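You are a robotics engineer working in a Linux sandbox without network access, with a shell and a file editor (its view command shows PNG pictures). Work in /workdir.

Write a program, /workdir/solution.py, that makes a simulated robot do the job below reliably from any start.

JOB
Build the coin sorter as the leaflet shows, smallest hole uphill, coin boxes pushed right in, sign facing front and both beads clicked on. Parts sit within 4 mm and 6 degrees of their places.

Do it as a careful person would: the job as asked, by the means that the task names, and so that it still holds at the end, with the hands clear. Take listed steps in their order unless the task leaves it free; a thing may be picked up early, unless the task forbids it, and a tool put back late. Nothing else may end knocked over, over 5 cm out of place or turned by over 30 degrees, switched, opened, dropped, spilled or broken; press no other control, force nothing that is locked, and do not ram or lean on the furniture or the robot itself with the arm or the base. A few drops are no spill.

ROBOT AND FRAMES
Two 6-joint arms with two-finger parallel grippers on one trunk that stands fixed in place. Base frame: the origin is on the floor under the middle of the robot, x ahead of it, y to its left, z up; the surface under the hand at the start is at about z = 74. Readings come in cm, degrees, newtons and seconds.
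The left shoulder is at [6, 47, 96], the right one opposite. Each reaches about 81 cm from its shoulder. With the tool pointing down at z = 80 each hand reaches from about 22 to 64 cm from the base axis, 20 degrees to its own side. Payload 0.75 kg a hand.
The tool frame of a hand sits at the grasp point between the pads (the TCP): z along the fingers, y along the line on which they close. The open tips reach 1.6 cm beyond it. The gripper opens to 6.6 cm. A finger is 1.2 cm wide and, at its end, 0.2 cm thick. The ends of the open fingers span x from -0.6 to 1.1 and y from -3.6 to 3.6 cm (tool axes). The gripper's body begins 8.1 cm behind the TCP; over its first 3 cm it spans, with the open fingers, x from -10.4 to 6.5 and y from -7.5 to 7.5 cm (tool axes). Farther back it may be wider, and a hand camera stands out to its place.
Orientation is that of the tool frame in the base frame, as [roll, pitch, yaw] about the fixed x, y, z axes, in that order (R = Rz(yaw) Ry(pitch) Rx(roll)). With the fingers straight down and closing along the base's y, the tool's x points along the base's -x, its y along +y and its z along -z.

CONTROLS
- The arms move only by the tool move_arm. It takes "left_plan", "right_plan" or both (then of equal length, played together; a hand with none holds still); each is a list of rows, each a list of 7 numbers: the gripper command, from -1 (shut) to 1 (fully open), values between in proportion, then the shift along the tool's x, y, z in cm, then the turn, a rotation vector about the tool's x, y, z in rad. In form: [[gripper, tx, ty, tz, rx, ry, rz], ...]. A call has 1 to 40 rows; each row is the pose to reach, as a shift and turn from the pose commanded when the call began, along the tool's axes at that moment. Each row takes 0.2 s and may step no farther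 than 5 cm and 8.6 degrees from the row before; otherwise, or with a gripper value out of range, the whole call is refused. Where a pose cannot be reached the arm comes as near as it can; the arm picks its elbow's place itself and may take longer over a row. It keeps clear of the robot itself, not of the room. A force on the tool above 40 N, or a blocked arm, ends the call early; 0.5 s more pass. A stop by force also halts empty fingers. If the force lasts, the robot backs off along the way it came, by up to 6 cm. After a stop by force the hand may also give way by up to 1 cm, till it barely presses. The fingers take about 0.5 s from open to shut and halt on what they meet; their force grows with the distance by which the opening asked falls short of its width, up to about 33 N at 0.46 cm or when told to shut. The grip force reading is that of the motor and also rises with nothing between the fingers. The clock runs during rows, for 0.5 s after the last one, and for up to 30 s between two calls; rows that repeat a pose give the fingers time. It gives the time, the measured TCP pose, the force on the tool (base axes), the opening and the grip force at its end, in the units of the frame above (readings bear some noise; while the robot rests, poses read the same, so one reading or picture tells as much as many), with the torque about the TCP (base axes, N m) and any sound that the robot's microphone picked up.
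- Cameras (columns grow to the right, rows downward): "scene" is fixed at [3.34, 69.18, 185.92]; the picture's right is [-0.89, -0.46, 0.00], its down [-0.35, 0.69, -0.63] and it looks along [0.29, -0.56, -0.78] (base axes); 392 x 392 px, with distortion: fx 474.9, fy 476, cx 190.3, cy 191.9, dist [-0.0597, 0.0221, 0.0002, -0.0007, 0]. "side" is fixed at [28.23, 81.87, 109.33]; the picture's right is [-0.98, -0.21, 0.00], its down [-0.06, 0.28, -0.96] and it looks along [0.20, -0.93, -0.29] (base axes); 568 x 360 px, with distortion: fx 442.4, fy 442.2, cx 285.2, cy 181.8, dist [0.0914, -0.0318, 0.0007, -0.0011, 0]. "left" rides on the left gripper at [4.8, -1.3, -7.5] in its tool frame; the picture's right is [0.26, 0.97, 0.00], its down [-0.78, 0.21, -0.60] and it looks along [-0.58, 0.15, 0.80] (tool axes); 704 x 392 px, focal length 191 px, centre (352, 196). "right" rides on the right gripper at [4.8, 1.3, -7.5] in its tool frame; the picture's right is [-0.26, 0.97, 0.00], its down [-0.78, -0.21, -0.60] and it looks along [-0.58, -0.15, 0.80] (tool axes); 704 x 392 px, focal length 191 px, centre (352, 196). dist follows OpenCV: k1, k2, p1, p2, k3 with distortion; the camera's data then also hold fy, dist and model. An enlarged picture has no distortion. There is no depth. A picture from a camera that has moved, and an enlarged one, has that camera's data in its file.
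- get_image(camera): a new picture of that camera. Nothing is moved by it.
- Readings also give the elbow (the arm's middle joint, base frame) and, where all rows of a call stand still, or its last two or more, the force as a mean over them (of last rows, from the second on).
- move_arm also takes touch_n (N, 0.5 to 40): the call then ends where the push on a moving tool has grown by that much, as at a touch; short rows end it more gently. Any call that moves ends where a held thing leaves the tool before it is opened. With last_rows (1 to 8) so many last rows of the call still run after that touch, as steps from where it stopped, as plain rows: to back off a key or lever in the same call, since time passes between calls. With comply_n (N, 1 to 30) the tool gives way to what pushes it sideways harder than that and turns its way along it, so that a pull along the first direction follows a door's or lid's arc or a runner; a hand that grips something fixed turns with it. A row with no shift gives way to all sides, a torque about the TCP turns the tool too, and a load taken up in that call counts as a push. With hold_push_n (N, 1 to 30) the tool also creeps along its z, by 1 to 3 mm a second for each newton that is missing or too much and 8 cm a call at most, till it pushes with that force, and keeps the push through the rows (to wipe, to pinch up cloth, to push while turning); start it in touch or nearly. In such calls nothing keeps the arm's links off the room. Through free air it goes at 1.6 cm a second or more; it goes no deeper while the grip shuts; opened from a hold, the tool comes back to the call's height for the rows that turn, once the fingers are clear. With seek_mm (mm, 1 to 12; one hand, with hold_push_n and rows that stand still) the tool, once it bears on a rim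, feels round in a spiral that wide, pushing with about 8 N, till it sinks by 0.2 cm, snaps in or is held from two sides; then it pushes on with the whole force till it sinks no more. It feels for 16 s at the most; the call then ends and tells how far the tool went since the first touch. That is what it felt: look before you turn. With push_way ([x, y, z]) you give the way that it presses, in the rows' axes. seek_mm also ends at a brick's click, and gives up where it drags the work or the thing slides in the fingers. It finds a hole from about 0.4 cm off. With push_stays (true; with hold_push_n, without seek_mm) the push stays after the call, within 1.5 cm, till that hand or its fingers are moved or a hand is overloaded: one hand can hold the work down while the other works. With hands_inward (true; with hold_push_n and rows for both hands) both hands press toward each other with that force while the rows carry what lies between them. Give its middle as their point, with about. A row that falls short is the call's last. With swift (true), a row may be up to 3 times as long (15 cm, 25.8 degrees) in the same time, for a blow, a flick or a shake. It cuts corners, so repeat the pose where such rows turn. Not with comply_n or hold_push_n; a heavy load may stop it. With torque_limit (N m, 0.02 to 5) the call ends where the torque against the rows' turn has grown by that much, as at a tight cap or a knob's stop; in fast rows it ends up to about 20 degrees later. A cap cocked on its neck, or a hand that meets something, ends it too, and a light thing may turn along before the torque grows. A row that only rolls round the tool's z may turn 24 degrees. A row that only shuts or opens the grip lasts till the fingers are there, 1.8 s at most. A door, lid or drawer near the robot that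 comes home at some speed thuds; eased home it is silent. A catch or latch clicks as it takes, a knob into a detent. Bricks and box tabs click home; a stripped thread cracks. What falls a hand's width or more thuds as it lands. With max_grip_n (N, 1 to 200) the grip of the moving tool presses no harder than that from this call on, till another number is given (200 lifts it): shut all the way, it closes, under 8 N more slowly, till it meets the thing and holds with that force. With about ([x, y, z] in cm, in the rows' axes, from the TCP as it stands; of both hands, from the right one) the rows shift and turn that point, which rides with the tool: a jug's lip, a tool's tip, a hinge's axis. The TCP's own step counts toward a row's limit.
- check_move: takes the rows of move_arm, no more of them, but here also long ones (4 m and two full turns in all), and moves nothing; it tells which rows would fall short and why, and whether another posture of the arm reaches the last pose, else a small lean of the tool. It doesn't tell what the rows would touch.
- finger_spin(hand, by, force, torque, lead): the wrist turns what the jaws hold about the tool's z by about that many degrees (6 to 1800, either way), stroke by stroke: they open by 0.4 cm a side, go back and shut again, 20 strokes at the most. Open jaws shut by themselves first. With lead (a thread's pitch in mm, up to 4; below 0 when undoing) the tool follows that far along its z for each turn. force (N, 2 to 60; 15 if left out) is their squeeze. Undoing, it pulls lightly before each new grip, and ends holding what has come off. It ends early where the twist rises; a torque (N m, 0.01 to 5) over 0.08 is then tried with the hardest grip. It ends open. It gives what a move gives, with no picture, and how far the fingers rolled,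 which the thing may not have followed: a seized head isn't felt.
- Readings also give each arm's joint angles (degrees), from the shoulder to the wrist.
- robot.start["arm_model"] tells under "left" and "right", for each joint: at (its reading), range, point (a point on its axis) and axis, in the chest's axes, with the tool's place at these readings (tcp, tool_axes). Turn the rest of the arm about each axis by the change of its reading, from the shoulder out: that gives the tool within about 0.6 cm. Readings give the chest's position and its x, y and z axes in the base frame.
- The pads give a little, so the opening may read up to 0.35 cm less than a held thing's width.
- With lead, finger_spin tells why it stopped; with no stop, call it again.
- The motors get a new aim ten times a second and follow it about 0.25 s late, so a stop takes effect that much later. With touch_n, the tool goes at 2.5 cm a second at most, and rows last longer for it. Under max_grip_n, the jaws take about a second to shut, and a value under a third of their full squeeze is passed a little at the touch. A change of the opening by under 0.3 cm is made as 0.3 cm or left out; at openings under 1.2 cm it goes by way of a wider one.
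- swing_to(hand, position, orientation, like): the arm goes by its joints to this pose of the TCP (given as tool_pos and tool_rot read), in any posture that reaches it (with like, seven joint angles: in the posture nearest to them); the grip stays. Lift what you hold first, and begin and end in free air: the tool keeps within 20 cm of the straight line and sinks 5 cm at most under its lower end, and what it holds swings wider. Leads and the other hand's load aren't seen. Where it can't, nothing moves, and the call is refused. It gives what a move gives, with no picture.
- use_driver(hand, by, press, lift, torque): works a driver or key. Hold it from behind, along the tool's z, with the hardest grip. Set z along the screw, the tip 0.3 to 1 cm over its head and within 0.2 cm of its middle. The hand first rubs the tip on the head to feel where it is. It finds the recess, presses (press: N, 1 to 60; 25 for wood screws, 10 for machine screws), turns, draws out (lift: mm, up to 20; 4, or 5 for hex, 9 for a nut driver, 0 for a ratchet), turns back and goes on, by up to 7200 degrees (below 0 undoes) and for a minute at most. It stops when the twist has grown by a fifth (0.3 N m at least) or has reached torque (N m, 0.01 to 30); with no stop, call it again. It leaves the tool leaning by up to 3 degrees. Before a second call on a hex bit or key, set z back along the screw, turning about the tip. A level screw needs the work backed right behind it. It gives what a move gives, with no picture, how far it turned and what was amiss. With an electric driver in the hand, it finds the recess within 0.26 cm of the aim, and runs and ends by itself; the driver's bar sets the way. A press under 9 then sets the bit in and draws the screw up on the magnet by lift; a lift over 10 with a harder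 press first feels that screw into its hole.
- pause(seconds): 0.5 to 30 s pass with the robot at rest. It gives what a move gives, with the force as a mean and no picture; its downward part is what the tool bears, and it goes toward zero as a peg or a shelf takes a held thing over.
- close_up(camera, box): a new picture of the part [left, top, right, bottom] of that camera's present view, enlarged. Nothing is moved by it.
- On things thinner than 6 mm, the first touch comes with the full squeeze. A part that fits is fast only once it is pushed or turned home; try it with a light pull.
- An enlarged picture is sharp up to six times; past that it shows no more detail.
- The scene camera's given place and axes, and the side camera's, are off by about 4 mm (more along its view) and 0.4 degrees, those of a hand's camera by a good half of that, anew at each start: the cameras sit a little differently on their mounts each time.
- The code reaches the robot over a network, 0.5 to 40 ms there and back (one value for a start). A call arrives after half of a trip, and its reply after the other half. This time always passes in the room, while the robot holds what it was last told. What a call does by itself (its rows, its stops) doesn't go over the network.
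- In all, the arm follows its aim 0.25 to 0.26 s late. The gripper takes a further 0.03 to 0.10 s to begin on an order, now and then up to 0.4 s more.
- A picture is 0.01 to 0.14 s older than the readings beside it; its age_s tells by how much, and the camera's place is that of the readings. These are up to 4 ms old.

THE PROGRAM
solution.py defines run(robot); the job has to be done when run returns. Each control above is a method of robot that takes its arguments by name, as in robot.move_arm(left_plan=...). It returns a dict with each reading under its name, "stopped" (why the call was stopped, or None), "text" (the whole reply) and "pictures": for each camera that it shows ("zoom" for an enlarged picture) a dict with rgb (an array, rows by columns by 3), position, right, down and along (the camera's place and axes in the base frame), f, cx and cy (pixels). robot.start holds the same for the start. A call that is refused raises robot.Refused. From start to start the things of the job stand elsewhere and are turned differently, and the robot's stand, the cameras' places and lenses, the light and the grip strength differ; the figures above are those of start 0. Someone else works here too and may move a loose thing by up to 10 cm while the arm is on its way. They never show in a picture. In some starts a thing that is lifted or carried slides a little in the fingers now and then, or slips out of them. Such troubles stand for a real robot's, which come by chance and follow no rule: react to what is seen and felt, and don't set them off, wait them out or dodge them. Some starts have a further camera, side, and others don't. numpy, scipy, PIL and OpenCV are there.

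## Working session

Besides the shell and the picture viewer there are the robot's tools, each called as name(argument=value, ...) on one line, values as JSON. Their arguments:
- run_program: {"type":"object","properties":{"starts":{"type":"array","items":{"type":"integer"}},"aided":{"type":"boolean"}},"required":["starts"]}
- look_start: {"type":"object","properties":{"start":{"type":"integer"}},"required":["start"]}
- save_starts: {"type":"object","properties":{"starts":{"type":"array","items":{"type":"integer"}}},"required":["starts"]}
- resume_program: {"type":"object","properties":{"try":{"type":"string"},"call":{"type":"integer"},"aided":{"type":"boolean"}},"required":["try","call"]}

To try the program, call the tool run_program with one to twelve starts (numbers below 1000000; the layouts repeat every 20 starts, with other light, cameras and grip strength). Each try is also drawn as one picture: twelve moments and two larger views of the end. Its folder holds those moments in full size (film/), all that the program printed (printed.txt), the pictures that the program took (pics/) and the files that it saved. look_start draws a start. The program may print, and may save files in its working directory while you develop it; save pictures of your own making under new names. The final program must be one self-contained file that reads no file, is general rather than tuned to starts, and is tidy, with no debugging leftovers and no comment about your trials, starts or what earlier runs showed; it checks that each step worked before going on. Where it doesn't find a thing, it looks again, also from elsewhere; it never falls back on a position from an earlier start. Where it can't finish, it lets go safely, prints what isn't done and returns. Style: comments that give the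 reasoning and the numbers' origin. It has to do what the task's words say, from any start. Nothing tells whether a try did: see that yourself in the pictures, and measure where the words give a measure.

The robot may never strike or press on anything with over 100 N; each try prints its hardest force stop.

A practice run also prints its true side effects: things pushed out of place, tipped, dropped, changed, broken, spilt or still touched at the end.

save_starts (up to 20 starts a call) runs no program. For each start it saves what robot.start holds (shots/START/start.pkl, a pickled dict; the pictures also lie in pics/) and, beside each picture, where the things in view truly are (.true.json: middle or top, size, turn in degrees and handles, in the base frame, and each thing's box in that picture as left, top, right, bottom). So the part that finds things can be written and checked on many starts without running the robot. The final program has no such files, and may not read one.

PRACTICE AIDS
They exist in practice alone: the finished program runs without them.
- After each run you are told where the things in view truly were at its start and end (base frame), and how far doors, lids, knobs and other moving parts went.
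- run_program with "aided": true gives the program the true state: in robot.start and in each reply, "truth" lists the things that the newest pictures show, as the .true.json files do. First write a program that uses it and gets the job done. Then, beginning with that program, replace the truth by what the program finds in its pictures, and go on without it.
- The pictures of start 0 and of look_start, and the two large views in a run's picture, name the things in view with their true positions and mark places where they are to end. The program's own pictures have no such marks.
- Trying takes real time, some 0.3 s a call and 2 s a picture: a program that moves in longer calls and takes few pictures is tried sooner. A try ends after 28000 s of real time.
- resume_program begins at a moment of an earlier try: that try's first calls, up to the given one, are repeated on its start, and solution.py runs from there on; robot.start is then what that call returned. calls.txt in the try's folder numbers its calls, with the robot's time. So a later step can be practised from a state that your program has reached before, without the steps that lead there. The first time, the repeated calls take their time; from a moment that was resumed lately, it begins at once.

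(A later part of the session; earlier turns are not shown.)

```bash
cd /workdir; cat src/60_steps*
```

```text
# --------------------------------------------------------------------------------------
# Choosing the arm, the grip and, where neither arm reaches both ends, a place to pass a part on.
# --------------------------------------------------------------------------------------

RELAY = 8.0   # what it costs to set a part down on its way, on the scale of end_cost()
BACK = 6.0    # the hand looks from this far back along its fingers before it takes hold, and after it has let go


@dataclass
class Plan:
    arm: Arm
    how: Handling
    grip: np.ndarray      # the tool's pose in the part's frame
    source: Spot          # both are turned to the side of the part that is taken for its front
    target: Spot
    cost: float


class Planner(Scene):
    def end_cost(self, arm, how, obstacles, spot, grip):
        """What speaks against holding a part so at one end of its way; infinite if it cannot be done."""
        hold = spot.world() @ grip
        poses = hold, hold @ shift(z=-BACK), shift(*spot.outward(spot.engage + 0.5)) @ hold, spot.stop() @ hold
        if max(arm.chain.stretch(T) for T in poses) > STRETCH + 1.5:
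            return np.inf
        fingers = finger_skin(arm, min(how.width + how.gap, OPENING))
        between = [*poses, hold @ shift(z=-BACK / 2), shift(*spot.outward(spot.engage / 2)) @ hold]
        finger_room = min(obstacles.clearance(apply(T, fingers)) for T in between)
        body_room = min(obstacles.clearance(apply(T, arm.hand.shape.skin)) for T in between)
        if finger_room < 0.1 or body_room < 0.6:
            return np.inf
        first = arm.joints_for(hold)
        postures = [first] + [arm.joints_for(T, first) for T in poses[1:] if first is not None]
        if not all(arm.chain.easy(q) for q in postures):
            return np.inf
        stretch = max(arm.chain.stretch(arm.chain.forward(q)[0]) for q in postures)
        if stretch > STRETCH:
            return np.inf
        bend = min(q[4] for q in postures) / DEG
        # The weights make any one of these, at its limit, count about as much as a relay.
        return (0.15 * max(0, stretch - 53) ** 2 + 8 * max(0, stretch - 58.6) + 8 * max(0, 0.6 - finger_room)
                + 2 * max(0, 2.2 - body_room) ** 2 + 0.1 * max(0, 30 - bend))

    def best_side(self, arm, how, obstacles, spot, grip):
        """The least cost at a spot over the turns that leave a part the same, and the spot so turned."""
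        sides = [spot.turned(degrees) for degrees in how.turns]
        return min(((self.end_cost(arm, how, obstacles, side, grip), side) for side in sides), key=lambda pair: pair[0])

    def plan(self, arm, part, how, source, target):
        """The best way for one arm to bring a part from one spot to another, or None."""
        obstacles, best = self.obstacles(arm, but=part, other_arm=False), None
        body = Obstacles([Frame("body", shape=arm.hand.shape)])
        for (i, point), (j, lean) in itertools.product(enumerate(how.points), enumerate(how.leans)):
            grip, liking = grip_pose(point, lean, how.yaw), 1.0 * i + 0.3 * j
            if best and liking >= best.cost or body.clearance(apply(inv(grip), part.shape.skin)) < 0.5:
                continue
            take = self.best_side(arm, how, obstacles, source, grip)
            if take[0] < np.inf:
                put = self.best_side(arm, how, obstacles, target, grip)
                if liking + take[0] + put[0] < (best.cost if best else np.inf):
                    best = Plan(arm, how, grip, take[1], put[1], liking + take[0] + put[0])
        return best

    def plans(self, part, hows, source, target):
        found = (self.plan(arm, part, how, source, target) for arm in self.arms for how in hows)
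        return sorted(filter(None, found), key=lambda plan: plan.cost)

    def rests(self, part, here, awkward):
        """Free spots where a part may be left, for the other arm or for another grip; more if it lies awkwardly."""
        kind = part.how.kind
        alike = [other for other in self.parts if other.how.kind == kind]
        spots = [other.home for other in alike if other is not part and kind in ("rib", "box")]
        if kind == "box":   # the tray has 9 cm of room in front of the boxes
            spots += [replace(other.packed, local=shift(-nearer) @ other.packed.local)
                      for nearer in ((0, 3, 6, 9) if awkward else (0,)) for other in alike]
        elif awkward and part.loose():
            spots.append(part.packed)
        if kind == "bead":
            spots.append(Spot(self.top, shift(0, SEAT_Y + 1.2, rib_top(2) - NOTCH + SEAT_Z + 1.8)))   # on the block
        others = Obstacles([other for other in self.parts if other is not part and (other in alike or other.loose())]
                           + self.room[1:])
        return [spot for spot in spots if norm(difference(spot.world(), here.world()) / slack(1, 10)) > 1
                and others.clearance(apply(spot.world(), part.shape.skin)) > 0.3]

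    def route(self, part, here, awkward=False):
        """The cost and the first leg of the cheapest way home from a spot: straight there or by way of one rest.

        awkward: one more rest may come first, and a spare grip may bring the part there.
        """
        direct = self.plans(part, part.hows[:1], here, part.home)
        best = (direct[0].cost, direct[0]) if direct else (np.inf, None)
        for rest in self.rests(part, here, awkward) if best[0] > RELAY else ():
            for first in self.plans(part, part.hows if awkward else part.hows[:1], here, rest)[:1]:
                if first.cost + RELAY >= best[0]:
                    continue
                onward = ([self.route(part, rest)[0]] if awkward else
                          [plan.cost for plan in self.plans(part, part.hows[:1], rest, part.home)])
                best = min(best, (first.cost + RELAY + min(onward, default=np.inf), first), key=lambda way: way[0])
        return best

    def next_leg(self, part):
        """The plan that brings a part home, or else to a rest from which an arm can."""
        here = replace(part.spot, local=part.local)
        plan = self.route(part, here)[1]
        if not plan and part.loose():
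            plan = self.route(part, here, awkward=True)[1]
        if not plan:
            raise Trouble(f"no arm can bring the {part.name} to its place")
        return plan

    def rethink(self, arm):
        """A held part may have swung in the fingers. It goes on if the hand can still take it there, else back."""
        part, plan = arm.held, arm.plan
        grip, obstacles = inv(part.world()) @ arm.hand.world(), self.obstacles(arm, but=part, other_arm=False)
        for spot in (plan.target, plan.source):
            cost, side = self.best_side(arm, part.how, obstacles, spot, grip)
            dbg("rethink", cost, side.local[:3, 3])
            if cost < np.inf:
                plan.target = side
                return

    def righting_leg(self, box):
        """The plan that turns a box's tab to the front if it points elsewhere, or None."""
        if norm(difference(box.local, box.packed.local)[3:]) < 30 * DEG:
            return None
        here = replace(box.spot, local=box.local)
        plans = [plan for rest in self.rests(box, here, True) if rest.support is box.parent
                 for plan in self.plans(box, box.hows, here, rest)]
        return min(plans, key=lambda plan: plan.cost + 0.3 * norm((plan.target.local - box.packed.local)[:3, 3]),
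                   default=None)

    def rehearse(self, place):
        """What the whole build would cost with the board at a place; infinite if it cannot be done there."""
        board, before = self.board.local, [(part, part.spot, part.local) for part in self.parts]
        self.board.local, cost = place, 0
        try:
            for tray in (self.left_tray, self.right_tray):
                if Obstacles([tray]).clearance(apply(place @ shift(z=-1), self.board.shape.skin)) < 0.8:
                    return np.inf
            for part in self.parts:
                while not same_place(part.spot, part.home):
                    plan = self.next_leg(part)
                    cost += plan.cost
                    part.lay(plan.target)
            return cost
        except Trouble:
            return np.inf
        finally:
            self.board.local = board
            for part, spot, local in before:
                part.parent, part.spot, part.local = spot.base, spot, local

    def best_board_place(self):
        """Where the board should lie, or None if it is well where it is.

        Only at about 48 cm ahead do the arms reach its back and still have room to push the boxes in at its front.
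        """
        x, y, z = self.board.local[:3, 3]
        places = [None] * int(abs(x - 48) < 2) + [shift(ahead, y + left, z) for ahead, left in (
            (48, 0), (47, 0), (48.5, -2.5), (49.2, -1.8), (48, 1.5), (46, 0), (49.2, 0))]
        costs = []
        for place in places:
            costs.append(self.rehearse(self.board.local if place is None else place) + 10 * (place is not None))
            dbg("rehearsed", None if place is None else place[:2, 3], costs[-1])
            if costs[-1] < 105:   # with every part within easy reach, the build costs 70 to 90
                break
        return places[int(np.argmin(costs))]


def same_place(a, b):
    return a.support is b.support and norm((a.local - b.local)[:3, 3]) < 0.1
```

```bash
cd /workdir; cat src/70_work.py
```

```text
# --------------------------------------------------------------------------------------
# The work: taking a part, setting it in under the other hand's camera, and checking it.
# --------------------------------------------------------------------------------------

PEG_ROOM = 0.24                               # the radius of the sign's holes less that of the posts' pegs
ALONG_PADS = np.array([1, 0, 1, 0, 1, 0])     # the parts of a twist (tool axes) that shut fingers leave free
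MISHAPS = 5                                   # so many are put up with for one part
# The fingers taper by 11 degrees, so at this lean their underside is level. It bears on the bead 2 cm from their tips.
ON_TOP = shift(z=BEAD_HEIGHT) @ turn("y", -79) @ DOWN @ shift(-1.26, 0, 0.4)


def up_to_date(sight, arm, then):
    """Splits a sight in two if a hand has crept from the pose that it then had: for its part, the camera goes along."""
    view, drawn, counted = sight
    if not arm.held or np.allclose(arm.hand.world(), then):
        return [sight]
    along = copy.copy(view)
    along.camera = Frame("camera", view.camera.parent)
    along.camera.put(arm.hand.world() @ inv(then) @ view.camera.world())
    return [(view, drawn, [thing for thing in counted if thing is not arm.held]), (along, drawn, [arm.held])]


class Worker(Planner):
    # ---- taking hold

    def locate(self, arm, thing):
        """Finds, from one picture, where a hand truly is and how a thing stands on its tray or on the board."""
        support = thing.chain()[-1]
        sight = self.sight(arm, self.on(support), apply(thing.world(), thing.shape.points), 4 + 2 * arm.strangeness())
        self.bearing(arm, support, sight)
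        fit = Fit([sight], {arm.hand: slack(0.2, 0.4), thing: slack((0.08, 0.08, 0.03), 1.0)}).refine(8)
        self.report("locate " + thing.name, fit)
        arm.sighted()
        return fit

    def approach(self, arm, thing, grip, wary):
        """Brings the open fingers round a thing, looking twice on the way in. wary: mind its neighbours too."""
        for back in (2.5, 0):
            fit = self.locate(arm, thing)
            if fit.agreement([thing])[0] < 0.5 or thing in self.parts and not self.is_seen(thing, fit, 0.5):
                fit.undo()
                raise Trouble(f"the {thing.name} is not where it was")
            for other in self.on(thing.chain()[-1])[1:]:
                share, total = fit.agreement([other])
                if wary and other.loose() and total > 60 and share < 0.35:
                    raise Trouble(f"the {other.name} is not where it was")
            arm.move(thing.world() @ grip @ shift(z=-back), step=0.8, learn=0.5)
        hold = thing.world() @ grip
        arm.settle(hold, PINCH, (0.2, 0.08, 0.2), hold[:3, :3], tries=4)
        dbg("pinch miss", arm.miss(hold, PINCH) @ hold[:3, :3])
        if norm(arm.miss(hold, PINCH)) > 0.6:
            raise Trouble(f"the hand does not get to the {thing.name}")
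        arm.rest()

    def pinch(self, arm, thing, grip, how, wary=True):
        """Shuts the fingers on a thing, with the tool at a pose given in the thing's frame."""
        self.make_way(arm, [thing.world() @ grip @ shift(z=-back) for back in (0, BACK)])
        arm.set_opening(how.width + how.gap)
        self.travel(arm, thing.world() @ grip @ shift(z=-BACK))
        outside = arm.hand.world()
        try:
            self.approach(arm, thing, grip, wary)
            arm.shut(how.squeeze)
            dbg("opening", arm.opening)
            if not how.fits(arm.opening):
                raise Trouble(f"the fingers did not shut on the {thing.name}")
        except Trouble:
            arm.set_opening(how.width + how.gap)
            arm.move(outside)
            raise

    def let_go(self, arm, how):
        arm.rest()
        arm.held = None
        arm.set_opening(how.width + how.gap)
        arm.move(arm.hand.world() @ shift(z=-BACK), step=0.8)

    def shift_board(self, place):
        """Slides the empty board over the table by the socket of its right post."""
        arm, board = self.right, self.board
        grip = grip_pose(SOCKET.points[0], SOCKET.leans[0])
        self.pinch(arm, board, grip, SOCKET)
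        arm.move(place @ grip, step=0.6)
        board.local = place.copy()
        self.let_go(arm, SOCKET)
        # The trays have stayed, so they tell the board's shift from the hand's error.
        sight = self.sight(arm, [board, self.right_tray, self.left_tray])
        fit = Fit([sight], {board: slack((1, 1, 0), (0, 0, 8)), arm.hand: slack(0.3, 0.6)}).search([board])
        self.report("board moved", fit)
        if fit.agreement([board])[0] < 0.5 or norm(difference(board.local, place) / slack(1, 4)) > 1:
            raise Trouble("the board did not follow the hand")
        arm.sighted()

    def take(self, plan, part, wary):
        arm, source = plan.arm, plan.source
        part.local, part.how = source.local.copy(), plan.how
        self.make_way(arm, [source.stop() @ part.world() @ plan.grip])
        self.pinch(arm, part, plan.grip, part.how, wary)
        # The fingers centre the part between them and turn it flat against their faces.
        arm.pads.local, arm.held, arm.plan = shift(*PINCH), part, plan
        slip = to_twist(inv(arm.pads.world()) @ part.world() @ plan.grip @ shift(*PINCH))
        part.parent, part.local = arm.pads, from_twist(slip * ALONG_PADS) @ inv(plan.grip @ shift(*PINCH))
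        self.draw_out(arm, source)

    def back_off(self, arm, spot, short):
        """Takes the held part straight out of a spot, without turning it, till it is about so far short of it."""
        more = short - self.short_of(arm.held, spot)
        if more > 0.3:
            arm.move(shift(*spot.outward(more)) @ arm.hand.world(), step=0.6)

    def draw_out(self, arm, spot):
        """Takes the held part out to a spot's first stop."""
        inside = shift(*spot.outward(-self.short_of(arm.held, spot))) @ arm.hand.world()
        if any(spot.aside):
            self.back_off(arm, spot, spot.engage + HOVER / 2)
        arm.move(spot.stop() @ inside, step=0.6)

    # ---- setting in

    def stations(self, arm, part, spot, poses):
        """Where the idle hand is to watch the way in from, clear of the working hand's poses.

        One view tells depth poorly, so a second one is sought that looks from a direction as unlike as may be.
        """
        entry = shift(*spot.outward(spot.engage)) @ spot.world()
        eye, room, tip = arm.other, swept(arm, poses), apply(entry, part.how.tip)
        details, distances = [apply(entry, point) for point in part.how.details], (30, 36, 44, 52)
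        azimuths = arm.side * np.array([50, 65, 35, 80])
        for elevations, visible in (((50, 40, 60, 30), details), ((40, 30, 50, 60), ()))[not details:]:
            first = self.station(eye, tip, azimuths, elevations, distances, 20, room, visible)
            if first is not None:
                break
        else:
            if spot.support is not self.board and spot.engage <= LYING:
                return []   # for merely laying a part on a tray, the hand's own camera will do
            raise Trouble(f"the {eye.name} hand finds no place to watch from")
        middle = apply(entry, part.shape.middle)
        taken = abs(np.arctan2(*(tip - (first @ eye.camera.local)[:3, 3])[1::-1])) / DEG
        for azimuth in sorted(range(5, 100, 10), key=lambda azimuth: -abs(azimuth - taken))[:6]:
            second = self.station(eye, middle, [arm.side * azimuth], (30, 40, 20, 55), distances, 20, room)
            if second is not None:
                dbg("stations", [(T @ eye.camera.local)[:3, 3] - tip for T in (first, second)])
                return [first, second]
        return [first]

    def watch(self, arm, part, spot, stations):
        """Pictures of a part at its spot: the other hand's from each station, and last this hand's own.

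        Gives them with the slack of all frames but the part's.
        """
        region = np.vstack([apply(T, part.shape.points) for T in (part.world(), spot.world())])
        others = [thing for thing in self.on(spot.support) if thing is not part]
        eye, counted, taken, free = arm.other, others + [part], [], {}
        for station in sorted(stations, key=lambda T: norm(difference(T, eye.hand.world()))):
            self.stand_at(eye, station)
            seen = [self.sight(eye, counted, region, 3 + 2 * eye.strangeness())]
            seen += [self.sight(eye, counted, apply(part.world(), [point]), 4) for point in part.how.details]
            self.bearing(eye, spot.support, seen[0])
            free[self.kept(eye, seen)] = slack(0.2, 0.4)
            taken += [(sight, arm.hand.world()) for sight in seen]
        strange = arm.strangeness()
        own = self.sight(arm, counted, region, 3 + 2 * strange)
        # Any touch may have tipped a post over to the other side of its socket, so each is searched for from upright.
        for post in others[1:]:
            if post.how.kind == "post":
                post.lay(post.spot)
                Fit([(*sight[:2], [post]) for sight, _ in taken], {post: slack(*post.how.play)}).search([post], keep=1)
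        free[arm.hand] = slack(0.15 + 0.75 * strange, 0.3 + 2 * strange)
        free.update({other: slack(*other.how.play) for other in others[1:]})
        return [half for sight, then in taken for half in up_to_date(sight, arm, then)] + [own], free

    def look_at_work(self, arm, part, spot, stations, doubt):
        """Fits both hands and the part in the fingers to pictures from both hands.

        doubt: 1 where the part may have moved in the fingers since it was last seen, less where it had little cause.
        """
        if not part.how.fits(arm.opening):
            raise Trouble(f"the {part.name} is no longer between the fingers")
        sights, free = self.watch(arm, part, spot, stations)

        def fit_with(sights, free, slide, swing):
            """A part can slide and swing along the pads, but it stays flat between them."""
            flat = shift(*PINCH) @ from_twist(to_twist(shift(*-PINCH) @ arm.pads.local) * ALONG_PADS)
            return Fit(sights, {**free, arm.pads: slack((slide, 0.06, slide), (0.7, swing, 0.7))}, {arm.pads: flat})

        fit = fit_with(sights, free, 0.2 * doubt, 2 * doubt).refine(8)
        if doubt >= 1 or fit.agreement([part])[0] < 0.68:
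            # The hand may be off, or the part may have moved farther between the fingers, or both.
            fit.undo()
            moved = [(view, drawn, [part]) for view, drawn, counted in sights[:-1] if part in counted] + sights[-1:]
            for swing in (7, 20):
                rough = fit_with(moved, {arm.hand: free[arm.hand]}, 0.5, swing)
                for frames in ([arm.hand], [arm.hand, arm.pads], [arm.pads]):
                    rough.search(frames, keep=2)
                self.report("search " + part.name, rough)
                if rough.agreement([part])[0] > 0.6:
                    break
            fit = fit_with(sights, free, 0.2, 2).refine(8)
        self.report("work " + part.name, fit)
        if fit.agreement([part])[0] < 0.5:
            raise Trouble(f"the {part.name} is not seen in the fingers")
        arm.sighted()

    def leans(self):
        """How far the tips of the left and of the right post lie from over their sockets."""
        return [(apply(post.local, (0, 0, POST_LENGTH)) - post.home.local[:3, 3]) * [1, 1, 0]
                for post in self.parts if post.how.kind == "post"]

    def goal(self, part, spot, short=0.0):
        """The pose in the room of a part that is so far short of a spot, on its way in.

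        The beads and the sign go by where the posts' tips are; on its way down, the sign draws the posts upright.
        """
        target = spot.local
        if part.how.kind == "bead" and same_place(spot, part.home):
            target = shift(*self.leans()[int(target[1, 3] < 0)]) @ target
        if part.how.kind == "sign" and same_place(spot, part.home):
            left, right = np.array(self.leans()) * min(short / (spot.engage - spot.ledge), 1)
            target = nudged(target, np.r_[(left + right) / 2, 0, 0, (right - left)[0] / (2 * POST_Y)])
        return shift(*spot.outward(short)) @ spot.base.world() @ target

    def hand_at(self, arm, spot, short=0.0):
        """The hand's pose that has the held part so far short of a spot."""
        return self.goal(arm.held, spot, short) @ inv(arm.held.world()) @ arm.hand.world()

    def short_of(self, part, spot):
        """How far a part's tip still has to go."""
        tip = part.how.tip
        return (apply(part.world(), tip) - apply(self.goal(part, spot), tip)) @ spot.outward(1)

    def steady(self, arm, spot, T):
        """Brings the hand to a pose, as exactly as the held part needs it for going into a spot."""
        how = arm.held.how
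        points = apply(inv(arm.hand.world()) @ arm.held.world(), how.details or how.tip)
        arm.settle(T, points, how.within, spot.support.world()[:3, :3], tries=12)
        dbg("settled", *arm.miss(T, points) @ spot.support.world()[:3, :3], *(self.leans() if spot.ledge else ()))
        if np.abs(arm.miss(T, points)).max() > 0.7:
            raise Trouble(f"the {arm.held.name} is caught on something")

    def line_up(self, arm, spot, stations, rim, aside=np.eye(4)):
        """Looks at the held part just short of a rim that lies so far out from a spot, and sets it right over it."""
        self.back_off(arm, spot, rim + 0.4)
        arm.move(self.hand_at(arm, spot, rim + 0.5), step=0.5, learn=0.5)
        arm.rest()
        self.look_at_work(arm, arm.held, spot, stations, 0.5)
        self.steady(arm, spot, aside @ self.hand_at(arm, spot, rim + 0.25))

    def thread(self, arm, sign, spot, stations):
        """Lowers the sign over the posts' pegs, to just above their shoulders. False where it rests on a tip."""
        if self.short_of(sign, spot) > spot.engage - 0.3:
            self.line_up(arm, spot, stations, spot.engage)
        over = self.hand_at(arm, spot, spot.engage - spot.ledge + 0.3)
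        arm.move(over, step=0.35)
        dbg(" peg", arm.miss(over, PINCH))
        if self.short_of(sign, spot) > spot.engage - 0.15:
            return False
        # The holes have under 1 mm of room round the posts. If these splay, the one that leans more is pushed up.
        (_, left, _), (_, right, _) = self.leans()
        if abs(left - right) > 0.1:
            push = -np.sign(left + right) * (PEG_ROOM + abs(left - right) / 2)
            dbg(" splay", left, right, push)
            self.steady(arm, spot, shift(*push * spot.support.world()[:3, 1]) @ over)
        return True

    def enter(self, arm, part, spot, stations, aside):
        """Lines the held part up and slides it in. False where it meets a rim instead.

        The joints give way, so a part that is held up stays short of its aim, and presses with a few newtons only.
        """
        if spot.ledge and not self.thread(arm, part, spot, stations):
            return False
        rim = spot.engage - spot.ledge
        self.line_up(arm, spot, stations, rim, aside)
        for n, short in enumerate(np.linspace(max(rim - 0.5, 0), 0, int(rim / 1.4) + 1 + (rim > 0.5))):
            trail = arm.trail
            arm.move(aside @ self.hand_at(arm, spot, short), step=0.35, learn=0.4)
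            dbg(" in", round(short, 2), arm.miss(self.hand_at(arm, spot, short), apply(inv(arm.hand.world()) @ part.world(), part.how.tip)) @ spot.support.world()[:3, :3])
            allowed = short + (0.45 if n else 0.33)
            # A long way in is watched as it goes. Once in, a part that seems held up is looked at before it comes out.
            if rim > 4 and n % 2 == 0 and short > 0 or n and self.short_of(part, spot) > allowed:
                self.look_at_work(arm, part, spot, stations, 0.5)
            if self.short_of(part, spot) > allowed:
                arm.trail = trail   # this miss was no fault of the command
                return False
        return True

    def seat(self, arm, spot):
        """Carries the held part to a spot, sets it in, lets go and looks whether it sits."""
        part, how = arm.held, arm.held.how
        inside = self.hand_at(arm, spot)
        poses = [spot.stop() @ inside, self.hand_at(arm, spot, spot.engage), inside, inside @ shift(z=-BACK)]
        self.make_way(arm, poses)
        self.travel(arm, poses[0])
        arm.rest()
        stations = self.stations(arm, part, spot, poses)
        watched = stations if how.details else stations[:1]
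        # A part that has swung in the fingers is first set straight, well short of the way in.
        for _ in range(4):
            self.look_at_work(arm, part, spot, watched, 1)
            stop = spot.stop() @ self.hand_at(arm, spot)
            if norm(difference(stop, arm.hand.world())[3:]) < 2.5 * DEG:
                break
            arm.move(stop, step=0.5, learn=0.5)
        # Where it meets the rim, it is tried again with both views, then also a little to each side.
        crosswise = sorted(np.argsort(np.abs(spot.way))[:2], key=lambda axis: how.within[axis])
        across = (spot.support.world()[:3, :3] * how.within)[:, crosswise]
        try:
            for offsets in ((0, 0), (0, 0), (3, 0), (-3, 0), (0, 2), (0, -2), (3, 2), (-3, -2), (3, -2), (-3, 2)):
                aside = shift(*across @ offsets)
                if self.enter(arm, part, spot, watched, aside) or self.clicked(part):
                    break
                watched = stations
            else:
                raise Trouble(f"the {part.name} does not go in")
            arm.press(aside @ self.hand_at(arm, spot), -spot.outward(how.push))
            self.look_at_work(arm, part, spot, watched, 1)
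            dbg("seen", tw(difference(inv(spot.support.world()) @ part.world(), spot.local)))
            if self.short_of(part, spot) > 0.3:
                raise Trouble(f"the {part.name} does not go right in")
        except Trouble:
            if not self.clicked(part):
                if how.fits(arm.opening):
                    self.draw_out(arm, spot)
                raise
        reached = self.goal(part, spot)
        part.lay(spot)
        part.put(reached)
        self.let_go(arm, how)
        self.check(arm, part, watched)
        if how.kind == "bead" and same_place(spot, part.home) and not self.clicked(part):
            self.click_on(part)

    def clicked(self, part):
        """Whether a bead was heard to click on. It must then not be pulled at again, for its post would come along."""
        return part.how.kind == "bead" and bool(self.sounds)

    def click_on(self, part):
        """Presses on a bead, with shut fingers laid level on its top, until it is heard to click.

        Between the pads it slips before it clicks, and from under a fingertip it escapes, since the post has play.
        """
        spot = part.spot
        obstacles = self.obstacles(self.right, but=part, other_arm=False)
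        cost, side, arm = min(((*self.best_side(arm, part.how, obstacles, spot, ON_TOP), arm) for arm in self.arms),
                              key=lambda option: option[0])
        if cost == np.inf:
            raise Trouble(f"no arm can press on the {part.name}")

        def over(height):
            return pose(part.world()[:3, 3] + spot.outward(height), side.world()[:3, :3]) @ ON_TOP

        poses = [over(3), over(0)]
        dbg("click_on", arm.name, arm.joints_for(poses[1]) / DEG)
        self.make_way(arm, poses)
        arm.set_opening(0)
        self.travel(arm, poses[0])
        stations = self.stations(arm, part, spot, poses)[:1]
        self.look_at(arm, part, stations)
        for _ in range(3):
            arm.move(over(1), step=0.6, learn=0.5)
            self.look_at(arm, part, stations)
            arm.settle(over(0.3), (0, 0, 0), 0.15)
            touch = over(0)
            with suppress(Trouble):   # the robot's own stop on force may end it
                for force in range(3, 32, 2):   # push fits are said to take up to 25 N
                    arm.press(touch, -spot.outward(force))
                    dbg("press", force, tw(difference(arm.hand.world(), touch)), "force", arm.robot.last[arm.name + "_wrist_force"], arm.opening)
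                    if self.clicked(part) or norm(arm.miss(touch, (0, 0, 0))) > 1.5:
                        break
            arm.move(over(1.5), step=0.6)
            if self.clicked(part):
                return
        raise Trouble(f"the {part.name} does not click")

    def look_at(self, arm, part, stations):
        """Fits a part that has been let go to pictures from both hands. Gives the share of its edges that are seen."""
        arm.rest()
        sights, free = self.watch(arm, part, part.spot, stations)
        self.bearing(arm, part.spot.support, sights[-1])
        fit = Fit(sights, {**free, part: slack((0.08, 0.08, 0.03), 1.0)}).refine(8)
        self.report("check " + part.name, fit)
        arm.sighted()
        share = fit.agreement([part])[0]
        if share < 0.7:
            elsewhere = Fit([(*sight[:2], [part]) for sight in sights], {part: slack(0.4, 3)}).search([part])
            self.report("elsewhere " + part.name, elsewhere)
            if elsewhere.agreement()[0] < share + 0.15:
                elsewhere.undo()
            share = max(share, elsewhere.agreement()[0])
        return share

    def check(self, arm, part, stations):
        """Makes sure from pictures that a part sits in its spot, within the job's 4 mm and 6 degrees less a margin."""
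        share = self.look_at(arm, part, stations)
        off = difference(part.world(), self.goal(part, part.spot))
        off[:3] += np.cross(off[3:], part.world()[:3, :3] @ part.shape.middle)
        dbg("left at", tw(off), share)
        if share < 0.45 or norm(off[:3]) > 0.36 or norm(off[3:]) > 5 * DEG:
            raise Trouble(f"the {part.name} does not sit right")

    # ---- keeping going

    def holder(self, part):
        return next((arm for arm in self.arms if arm.held is part), None)

    def look_afresh(self, part):
        """After a mishap, finds again what may have been moved."""
        arm = self.holder(part)
        if arm and not part.how.fits(arm.opening):
            # It has slipped out, and is looked for round the nearer end of its way.
            part.lay(min(arm.plan.source, arm.plan.target, key=lambda spot: norm((spot.world() - part.world())[:3, 3])))
            self.let_go(arm, part.how)
            arm = None
        support = arm.plan.target.support if arm else part.spot.support
        if arm:
            self.find_support(arm.other, support, 3)
            self.rethink(arm)
        else:
            eye = self.left if apply(support.world(), support.shape.middle)[1] > 0 else self.right
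            self.park(eye.other)
            self.find_support(eye, support, 4)
            self.take_stock(eye, support)
            if not part.loose():
                part.lay(part.spot)
                sight = self.sight(eye, [part], apply(part.world(), part.shape.points), 5)
                Fit([sight], {part: slack(0.3, 2)}).search([part])

    def bring(self, part, next_leg):
        """Carries a part leg by leg, until it is in its place or next_leg has no more to do with it."""
        self.sounds.clear()
        for mishaps in range(MISHAPS + 1):
            try:
                if mishaps:
                    self.look_afresh(part)
                while not part.done:
                    if not self.holder(part):
                        self.square_up()
                        plan = next_leg(part)
                        if plan is None:
                            return
                        dbg("==", part.name, plan.arm.name, "lean", round(np.arccos(-plan.grip[2, 2]) / DEG), apply(plan.grip, PINCH), "to", plan.target.local[:3, 3])
                        self.take(plan, part, wary=mishaps < 2)
                    arm = self.holder(part)
                    self.seat(arm, arm.plan.target)
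                    part.done = same_place(part.spot, part.home)
                    checkpoint(self)
                return
            except Trouble as trouble:
                print(f"Mishap: {trouble}.")
                part.done = self.clicked(part)
        raise Trouble(f"the {part.name} could not be brought to its place")

    def prepare(self):
        """Turns boxes the right way round while no sorter is in the hand's way, and lays the board within reach."""
        for box in self.boxes:
            self.bring(box, self.righting_leg)
        place = self.best_board_place()
        for mishaps in range(MISHAPS + 1 if place is not None else 0):
            try:
                if mishaps:
                    self.find_support(self.right, self.board, 5)
                return self.shift_board(place)
            except Trouble as trouble:
                print(f"Mishap: {trouble}.")

    def look_over(self, arm):
        """Fits the whole sorter to a picture from a hand's own side."""
        self.park(arm.other)
        middle = apply(self.board.world(), (0, 0, 8))
        station = self.station(arm, middle, -arm.side * np.array([25, 40, 10]), (25, 35, 45), (36, 42, 30), 20)
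        if station is None:
            raise Trouble(f"the {arm.name} hand finds no place to look from")
        self.stand_at(arm, station)
        things = self.on(self.board)
        for part in things[1:]:
            if part.how.kind in ("rib", "rail"):   # they fit closely, so all that they are off by counts as sway
                part.lay(part.spot)
        points = np.vstack([apply(thing.world(), thing.shape.points) for thing in things])
        sight = self.sight(arm, things, points, 3 + 2 * arm.strangeness())
        self.bearing(arm, self.board, sight)
        fit = Fit([sight], {arm.hand: slack(0.2, 0.4), **{part: slack(*part.how.play) for part in things[1:]}}).refine()
        self.report("inspect", fit)
        return fit

    def centre_rib(self):
        """Shuts the fingers on the front edge of a rib, just where it would be if it stood upright."""
        options = []
        for rib in [part for part in self.parts if part.how.kind == "rib" and part.done]:
            upright, obstacles = Spot(self.board, rib.home.local), self.obstacles(self.right, but=rib, other_arm=False)
            for arm, lean in itertools.product(self.arms, (35, 45, 55)):
                grip = grip_pose((-4.4, 0, rib.shape.points[:, 2].max() - 1.8), lean)
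                cost = self.end_cost(arm, rib.how, obstacles, upright, grip)
                options.append((cost, arm, rib, upright.world() @ grip))
        cost, arm, rib, hold = min(options, key=lambda option: option[0])
        dbg("== centre", rib.name, arm.name, "lean", cost, hold[:3, 3], self.top.sway())
        if cost == np.inf:
            raise Trouble("no arm can set the ribs upright")
        self.pinch(arm, rib, inv(rib.world()) @ hold, rib.how, wary=False)
        self.top.local = np.eye(4)
        self.let_go(arm, rib.how)

    def square_up(self):
        """Sets the ribs upright if they were last seen to lean, and looks whether they stay so."""
        for _ in range(MISHAPS):
            if self.top.upright():
                return
            try:
                self.look_over(self.right)
                if not self.top.upright():
                    self.centre_rib()
                    self.look_over(self.right)
            except Trouble as trouble:
                print(f"Mishap: {trouble}.")

    def inspect(self):
        """A last look at the sorter with each hand. A part that both pictures belie is no longer taken for done."""
        shares = {part: [] for part in self.parts}
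        for arm in self.arms:
            with suppress(Trouble):
                fit = self.look_over(arm)
                for part in self.parts:
                    share, total = fit.agreement([part])
                    shares[part] += [share] * int(total > 25)
        for part in self.parts:
            part.done = max(shares[part], default=1) > 0.4

    def assemble(self):
        for part in self.parts:
            self.bring(part, self.next_leg)
        self.inspect()
        for box in self.boxes:   # of all parts, only these can still be got at once the sorter stands
            self.bring(box, self.next_leg)
        self.square_up()

    def put_back(self, arm):
        """Frees a hand after a failure: its part goes back where it came from, or is let go just over that place."""
        part, source = arm.held, arm.plan.source
        with suppress(Trouble):
            self.seat(arm, source)
        if arm.held:
            with suppress(Trouble):
                self.travel(arm, source.stop() @ self.hand_at(arm, source))
                arm.move(self.hand_at(arm, source, source.engage), step=0.5)
            self.let_go(arm, part.how)

    def finish(self):
        for arm in self.arms:
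            with suppress(Trouble):
                if arm.held:
                    self.put_back(arm)
        for arm in self.arms:
            with suppress(Trouble):
                self.park(arm)
        undone = [part.name for part in self.parts if not part.done] + ["ribs upright"] * (not self.top.upright())
        print("Not done: " + ", ".join(undone) + "." if undone else "The coin sorter is built.")
```

```bash
cd /workdir; cat src/48_kit.py; ls runs | tail -20
```

```text
# --------------------------------------------------------------------------------------
# Where each part is packed, where it belongs, and how it is handled.
# --------------------------------------------------------------------------------------

ROUND = tuple(range(0, 360, 15))
LYING = 1.0   # a part that merely lies somewhere is lowered on to its place from this height
HOVER = 1.8   # room round a part at its first stop: in a posture not yet sighted, the hand may be over 1 cm off
SWAY = 0.55   # the ribs' play in their slots, 0.8 mm on tabs of 13 mm, lets the rails go this far to either side


class Top(Frame):
    """What lies on the ribs. At a touch they may all lean over, and its weight then keeps them so."""

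    HEIGHT = 8.8   # at which the rails bear on the ribs

    def sway(self):
        return self.local[1, 3]

    def upright(self):
        """The ribs stand on a foot 6 mm wide, so they right themselves from up to 3 mm."""
        return bool(abs(self.sway()) < 0.2)

    def jacobian(self, world_points):
        share = np.clip((world_points[:, 2] - TABLE - BOARD) / self.HEIGHT, 0, 1)
        return super().jacobian(world_points) * share[:, None, None]


class Hinge(Frame):
    """Carries a rib, which leans about its foot at y as the top sways."""

    def __init__(self, top, y):
        self.name, self.parent, self.shape, self.y = "hinge", top, None, y

    @property
    def local(self):
        sway = self.parent.sway()
        return shift(y=self.y - sway) @ turn("x", -sway / Top.HEIGHT / DEG) @ shift(y=-self.y)


@dataclass
class Spot:
    """A place for a part on a tray or on the board, or on something that the board carries."""
    base: Frame
    local: np.ndarray
    engage: float = 0.3         # how far from there the part first meets what guides or holds it
    way: tuple = (0, 0, -1)     # the way in
    aside: tuple = (0, 0, 0)    # a part comes and goes this far to the side, away from a close neighbour
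    ledge: float = 0.0          # so much farther in, the way gets narrower still

    @property
    def support(self):
        return self.base.chain()[-1]

    def world(self):
        return self.base.world() @ self.local

    def outward(self, distance):
        return -distance * self.support.world()[:3, :3] @ self.way

    def stop(self):
        """The shift from the spot to where a part stops first on coming, and last on going."""
        return shift(*self.outward(self.engage + HOVER) + self.support.world()[:3, :3] @ self.aside)

    def turned(self, degrees):
        return replace(self, local=self.local @ turn("z", degrees))


@dataclass
class Handling:
    kind: str
    width: float                # between the fingers
    points: list                # where it may be pinched, best first
    leans: tuple                # how far the tool may lean from the vertical, best first
    yaw: float                  # 0: the fingers close along the part's y; 90: along its x
    turns: tuple                # turns about z that leave it the same
    tip: tuple                  # the point that goes in first
    within: tuple               # how near that point has to be to the way in, along the board's x, y and z
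    push: float = 4.0           # newtons with which it is pressed home
    gap: float = 2.4            # how much wider than the part the fingers open
    squeeze: float = 200.0      # newtons of grip at most; 200 is no limit
    details: tuple = ()         # points that the other hand takes enlarged pictures of
    play: tuple = ((0.04, 0.04, 0.015), 0.2)   # cm and degrees by which it may move in its place between two looks

    def fits(self, opening):
        """Whether shut fingers at this opening are on the part. Their pads are said to give by up to 0.35 cm."""
        return self.width - 0.35 < opening < self.width + 0.2


SOCKET = Handling("socket", 2.2, [(POST_X, -POST_Y, 2.2)], [50], 0, (0,), (0, 0, 0), (0, 0, 0), gap=3.0)


class Part(Frame):
    """how: the way it is to be handled. spare: other ways, only for getting it out of an awkward place on its tray."""

    def __init__(self, name, shape, how, packed, home, paint=None, spare=()):
        super().__init__(name, packed.base, packed.local, shape)
        self.how, self.hows, self.paint = how, [how, *spare], paint
        self.packed, self.home, self.spot, self.done = packed, home, packed, False

    def lay(self, spot):
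        self.parent, self.local, self.spot = spot.base, spot.local.copy(), spot

    def loose(self):
        """Whether it just lies on a tray, where it may be moved about, rather than in a holder."""
        return self.parent is not self.home.support and self.parent is self.spot.support and self.spot.engage <= LYING


def kit(left, right, board, top):
    """All parts in the leaflet's order, from the left and the right tray to the board."""
    how = Handling("wall", CARD, [(0, y, 3.4) for y in (0, -2.5, -5)], range(20, 55, 5), 90, (0, 180),
                   (0, 0, -TAB), (0.03, 0.12, 0.15))
    parts = [Part("stop wall", wall_shape(), how, Spot(right, shift(0, 0, 0.6 + TAB), TAB),
                  Spot(board, shift(WALL_X, 0, 0), TAB, aside=(-HOVER, 0, 0)))]

    # From right to left, so that the slots that both arms reach stay free for passing ribs on.
    for k, y in ((4, 5), (3, 0), (2, -10), (1, 10), (0, -5)):
        how = Handling("rib", CARD, [(x, 0, rib_top(k) - 2.4) for x in (0, -1.2)], range(25, 60, 5), 0, (0, 180),
                       (0, 0, -TAB), (0.12, 0.03, 0.15))
        parts.append(Part(f"rib {k + 1}", rib_shape(k), how, Spot(left, shift(11, y, 0.6 + TAB), TAB),
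                          Spot(Hinge(top, rib_y(k)), shift(0, rib_y(k), 0), TAB, aside=(-HOVER, 0, 0))))

    # The ramp lies on the downhill edges of the beds, and its low end is left 1 mm short of the stop.
    how = Handling("ramp", 3.8, [(0, y, 0.45) for y in (0.9, 1.5, -4.0)], range(10, 55, 5), 90, (0,),
                   (0, 0, 0), (0.05, 0.08, 0.15), push=2.0, gap=2.0, squeeze=20.0)
    home = shift(0, 1.78, rib_top(2) - 1 + SLOPE * (1.78 + CARD / 2)) @ turn("x", TILT)
    parts.append(Part("ramp", ramp_shape(), how, Spot(right, shift(-5.5, 0, 1.2), LYING), Spot(top, home, 1.1)))

    how = Handling("rail", CARD, [(0, y, 3.05 + SLOPE * y) for y in (0, -2.6, -5.2, -7.8)], range(20, 60, 5), 90, (0,),
                   (0, 0, 0), (0.05, 0.08, 0.2), gap=1.8)
    for name, x, side in (("back rail", 10.6, 1), ("front rail", 15.4, -1)):
        parts.append(Part(name, rail_shape(), how, Spot(right, shift(x, -0.85, 4.62), 3.2),
                          Spot(top, shift(side * RAIL_X, 0, rib_top(2) - NOTCH), 2 * NOTCH)))

    how = Handling("block", 4.4, [(0, 0, 1.3)], range(10, 50, 5), 0, (0, 180), (0, 0, 0), (0.05, 0.05, 0.15),
                   push=2.0, gap=1.6, squeeze=20.0)
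    parts.append(Part("slot block", block_shape(), how, Spot(left, shift(-11.8, 6, FLOOR) @ turn("z", 90), LYING),
                      Spot(top, shift(0, SEAT_Y, rib_top(2) - NOTCH + SEAT_Z - 0.6), 0.8),
                      spare=[replace(how, leans=(0, -10, -20))]))

    # The boxes are thin and a full grip crushes them. The green one goes first: its place on the tray is the nearest
    # to the right arm. Each comes over the board's edge from above, and enters its bay 4.5 mm above the board: half
    # of the room that the rail leaves in the lowest bay.
    how = Handling("box", 1.8, [(-5.5, 0, 1.7)], range(30, 60, 5), 0, (0,), (4.5, 0, 0), (0.2, 0.05, 0.15),
                   push=1.0, gap=1.4, squeeze=8.0)
    by_body = [replace(how, width=4.3, points=[(x, 0, 2.3) for x in (0, 3, -2.8)], leans=(0, 10, -10, 20, -20), yaw=yaw,
                       gap=1.8) for yaw in (0, 180)]
    for colour, bay, y in (("green", 2, -10.2), ("blue", 3, 3.4), ("yellow", 1, 10.2), ("red", 0, -3.4)):
        home = Spot(board, shift(WALL_X - CARD / 2 - 4.5, rib_y(bay + 0.5), 0), 9.35, (0.999, 0, -0.048), (0, 0, 1.2))
        packed = Spot(left, shift(-0.4, y, FLOOR), LYING)
        parts.append(Part(colour + " box", box_shape(), how, packed, home, colour, by_body))

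    # A post can lean by a degree in its socket, which is 3 mm at its top; the sign and the beads sway with it.
    swaying = (0.15, 0.15, 0.03), 0.7
    how = Handling("post", 0.8, [(0, 0, 15.5), (0, 0, 17)], range(45, 85, 5), 0, ROUND, (0, 0, 0), (0.06, 0.06, 0.2),
                   details=((0, 0, 0),), play=((0.02, 0.02, 0.015), 0.7))
    for name, side in (("left post", 1), ("right post", -1)):
        parts.append(Part(name, post_shape(), how, Spot(right, shift(20.5, -5 * side, FLOOR), 3.4),
                          Spot(board, shift(POST_X, side * POST_Y, 0), 3.4)))

    how = Handling("sign", 1.6, [(0, y, 2.8) for y in (0, -2, -4.5, -5.5)], range(10, 65, 5), 90, (0,),
                   (0, 0, 0), (0.05, 0.05, 0.15), push=2.0, details=((0, -POST_Y, 0), (0, POST_Y, 0)), play=swaying)
    parts.append(Part("sign", sign_shape(), how, Spot(right, shift(5, 0, FLOOR), LYING),
                      Spot(board, shift(POST_X, 0, COLLAR), POST_LENGTH - COLLAR, ledge=PEG)))

    how = Handling("bead", 1.8, [(0, 0, 1.1)], range(50, 10, -5), 0, ROUND, (0, 0, 0), (0.06, 0.06, 0.15),
                   details=((0, 0, 0),), play=swaying)
    for name, side, y in (("right bead", -1, -9), ("left bead", 1, -3)):
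        home = Spot(board, shift(POST_X, side * POST_Y, POST_LENGTH - PEG), PEG)
        parts.append(Part(name, bead_shape(), how, Spot(left, shift(-11.8, y, FLOOR), LYING), home, "red"))
    return parts
047_start24
047_start25
047_start26
047_start27
047_start28
047_start29
047_start30
047_start32
048_start31
048_start33
048_start34
048_start35
048_start36
048_start37
048_start38
048_start39
048_start49
048_start54
048_start56
048_start69
```

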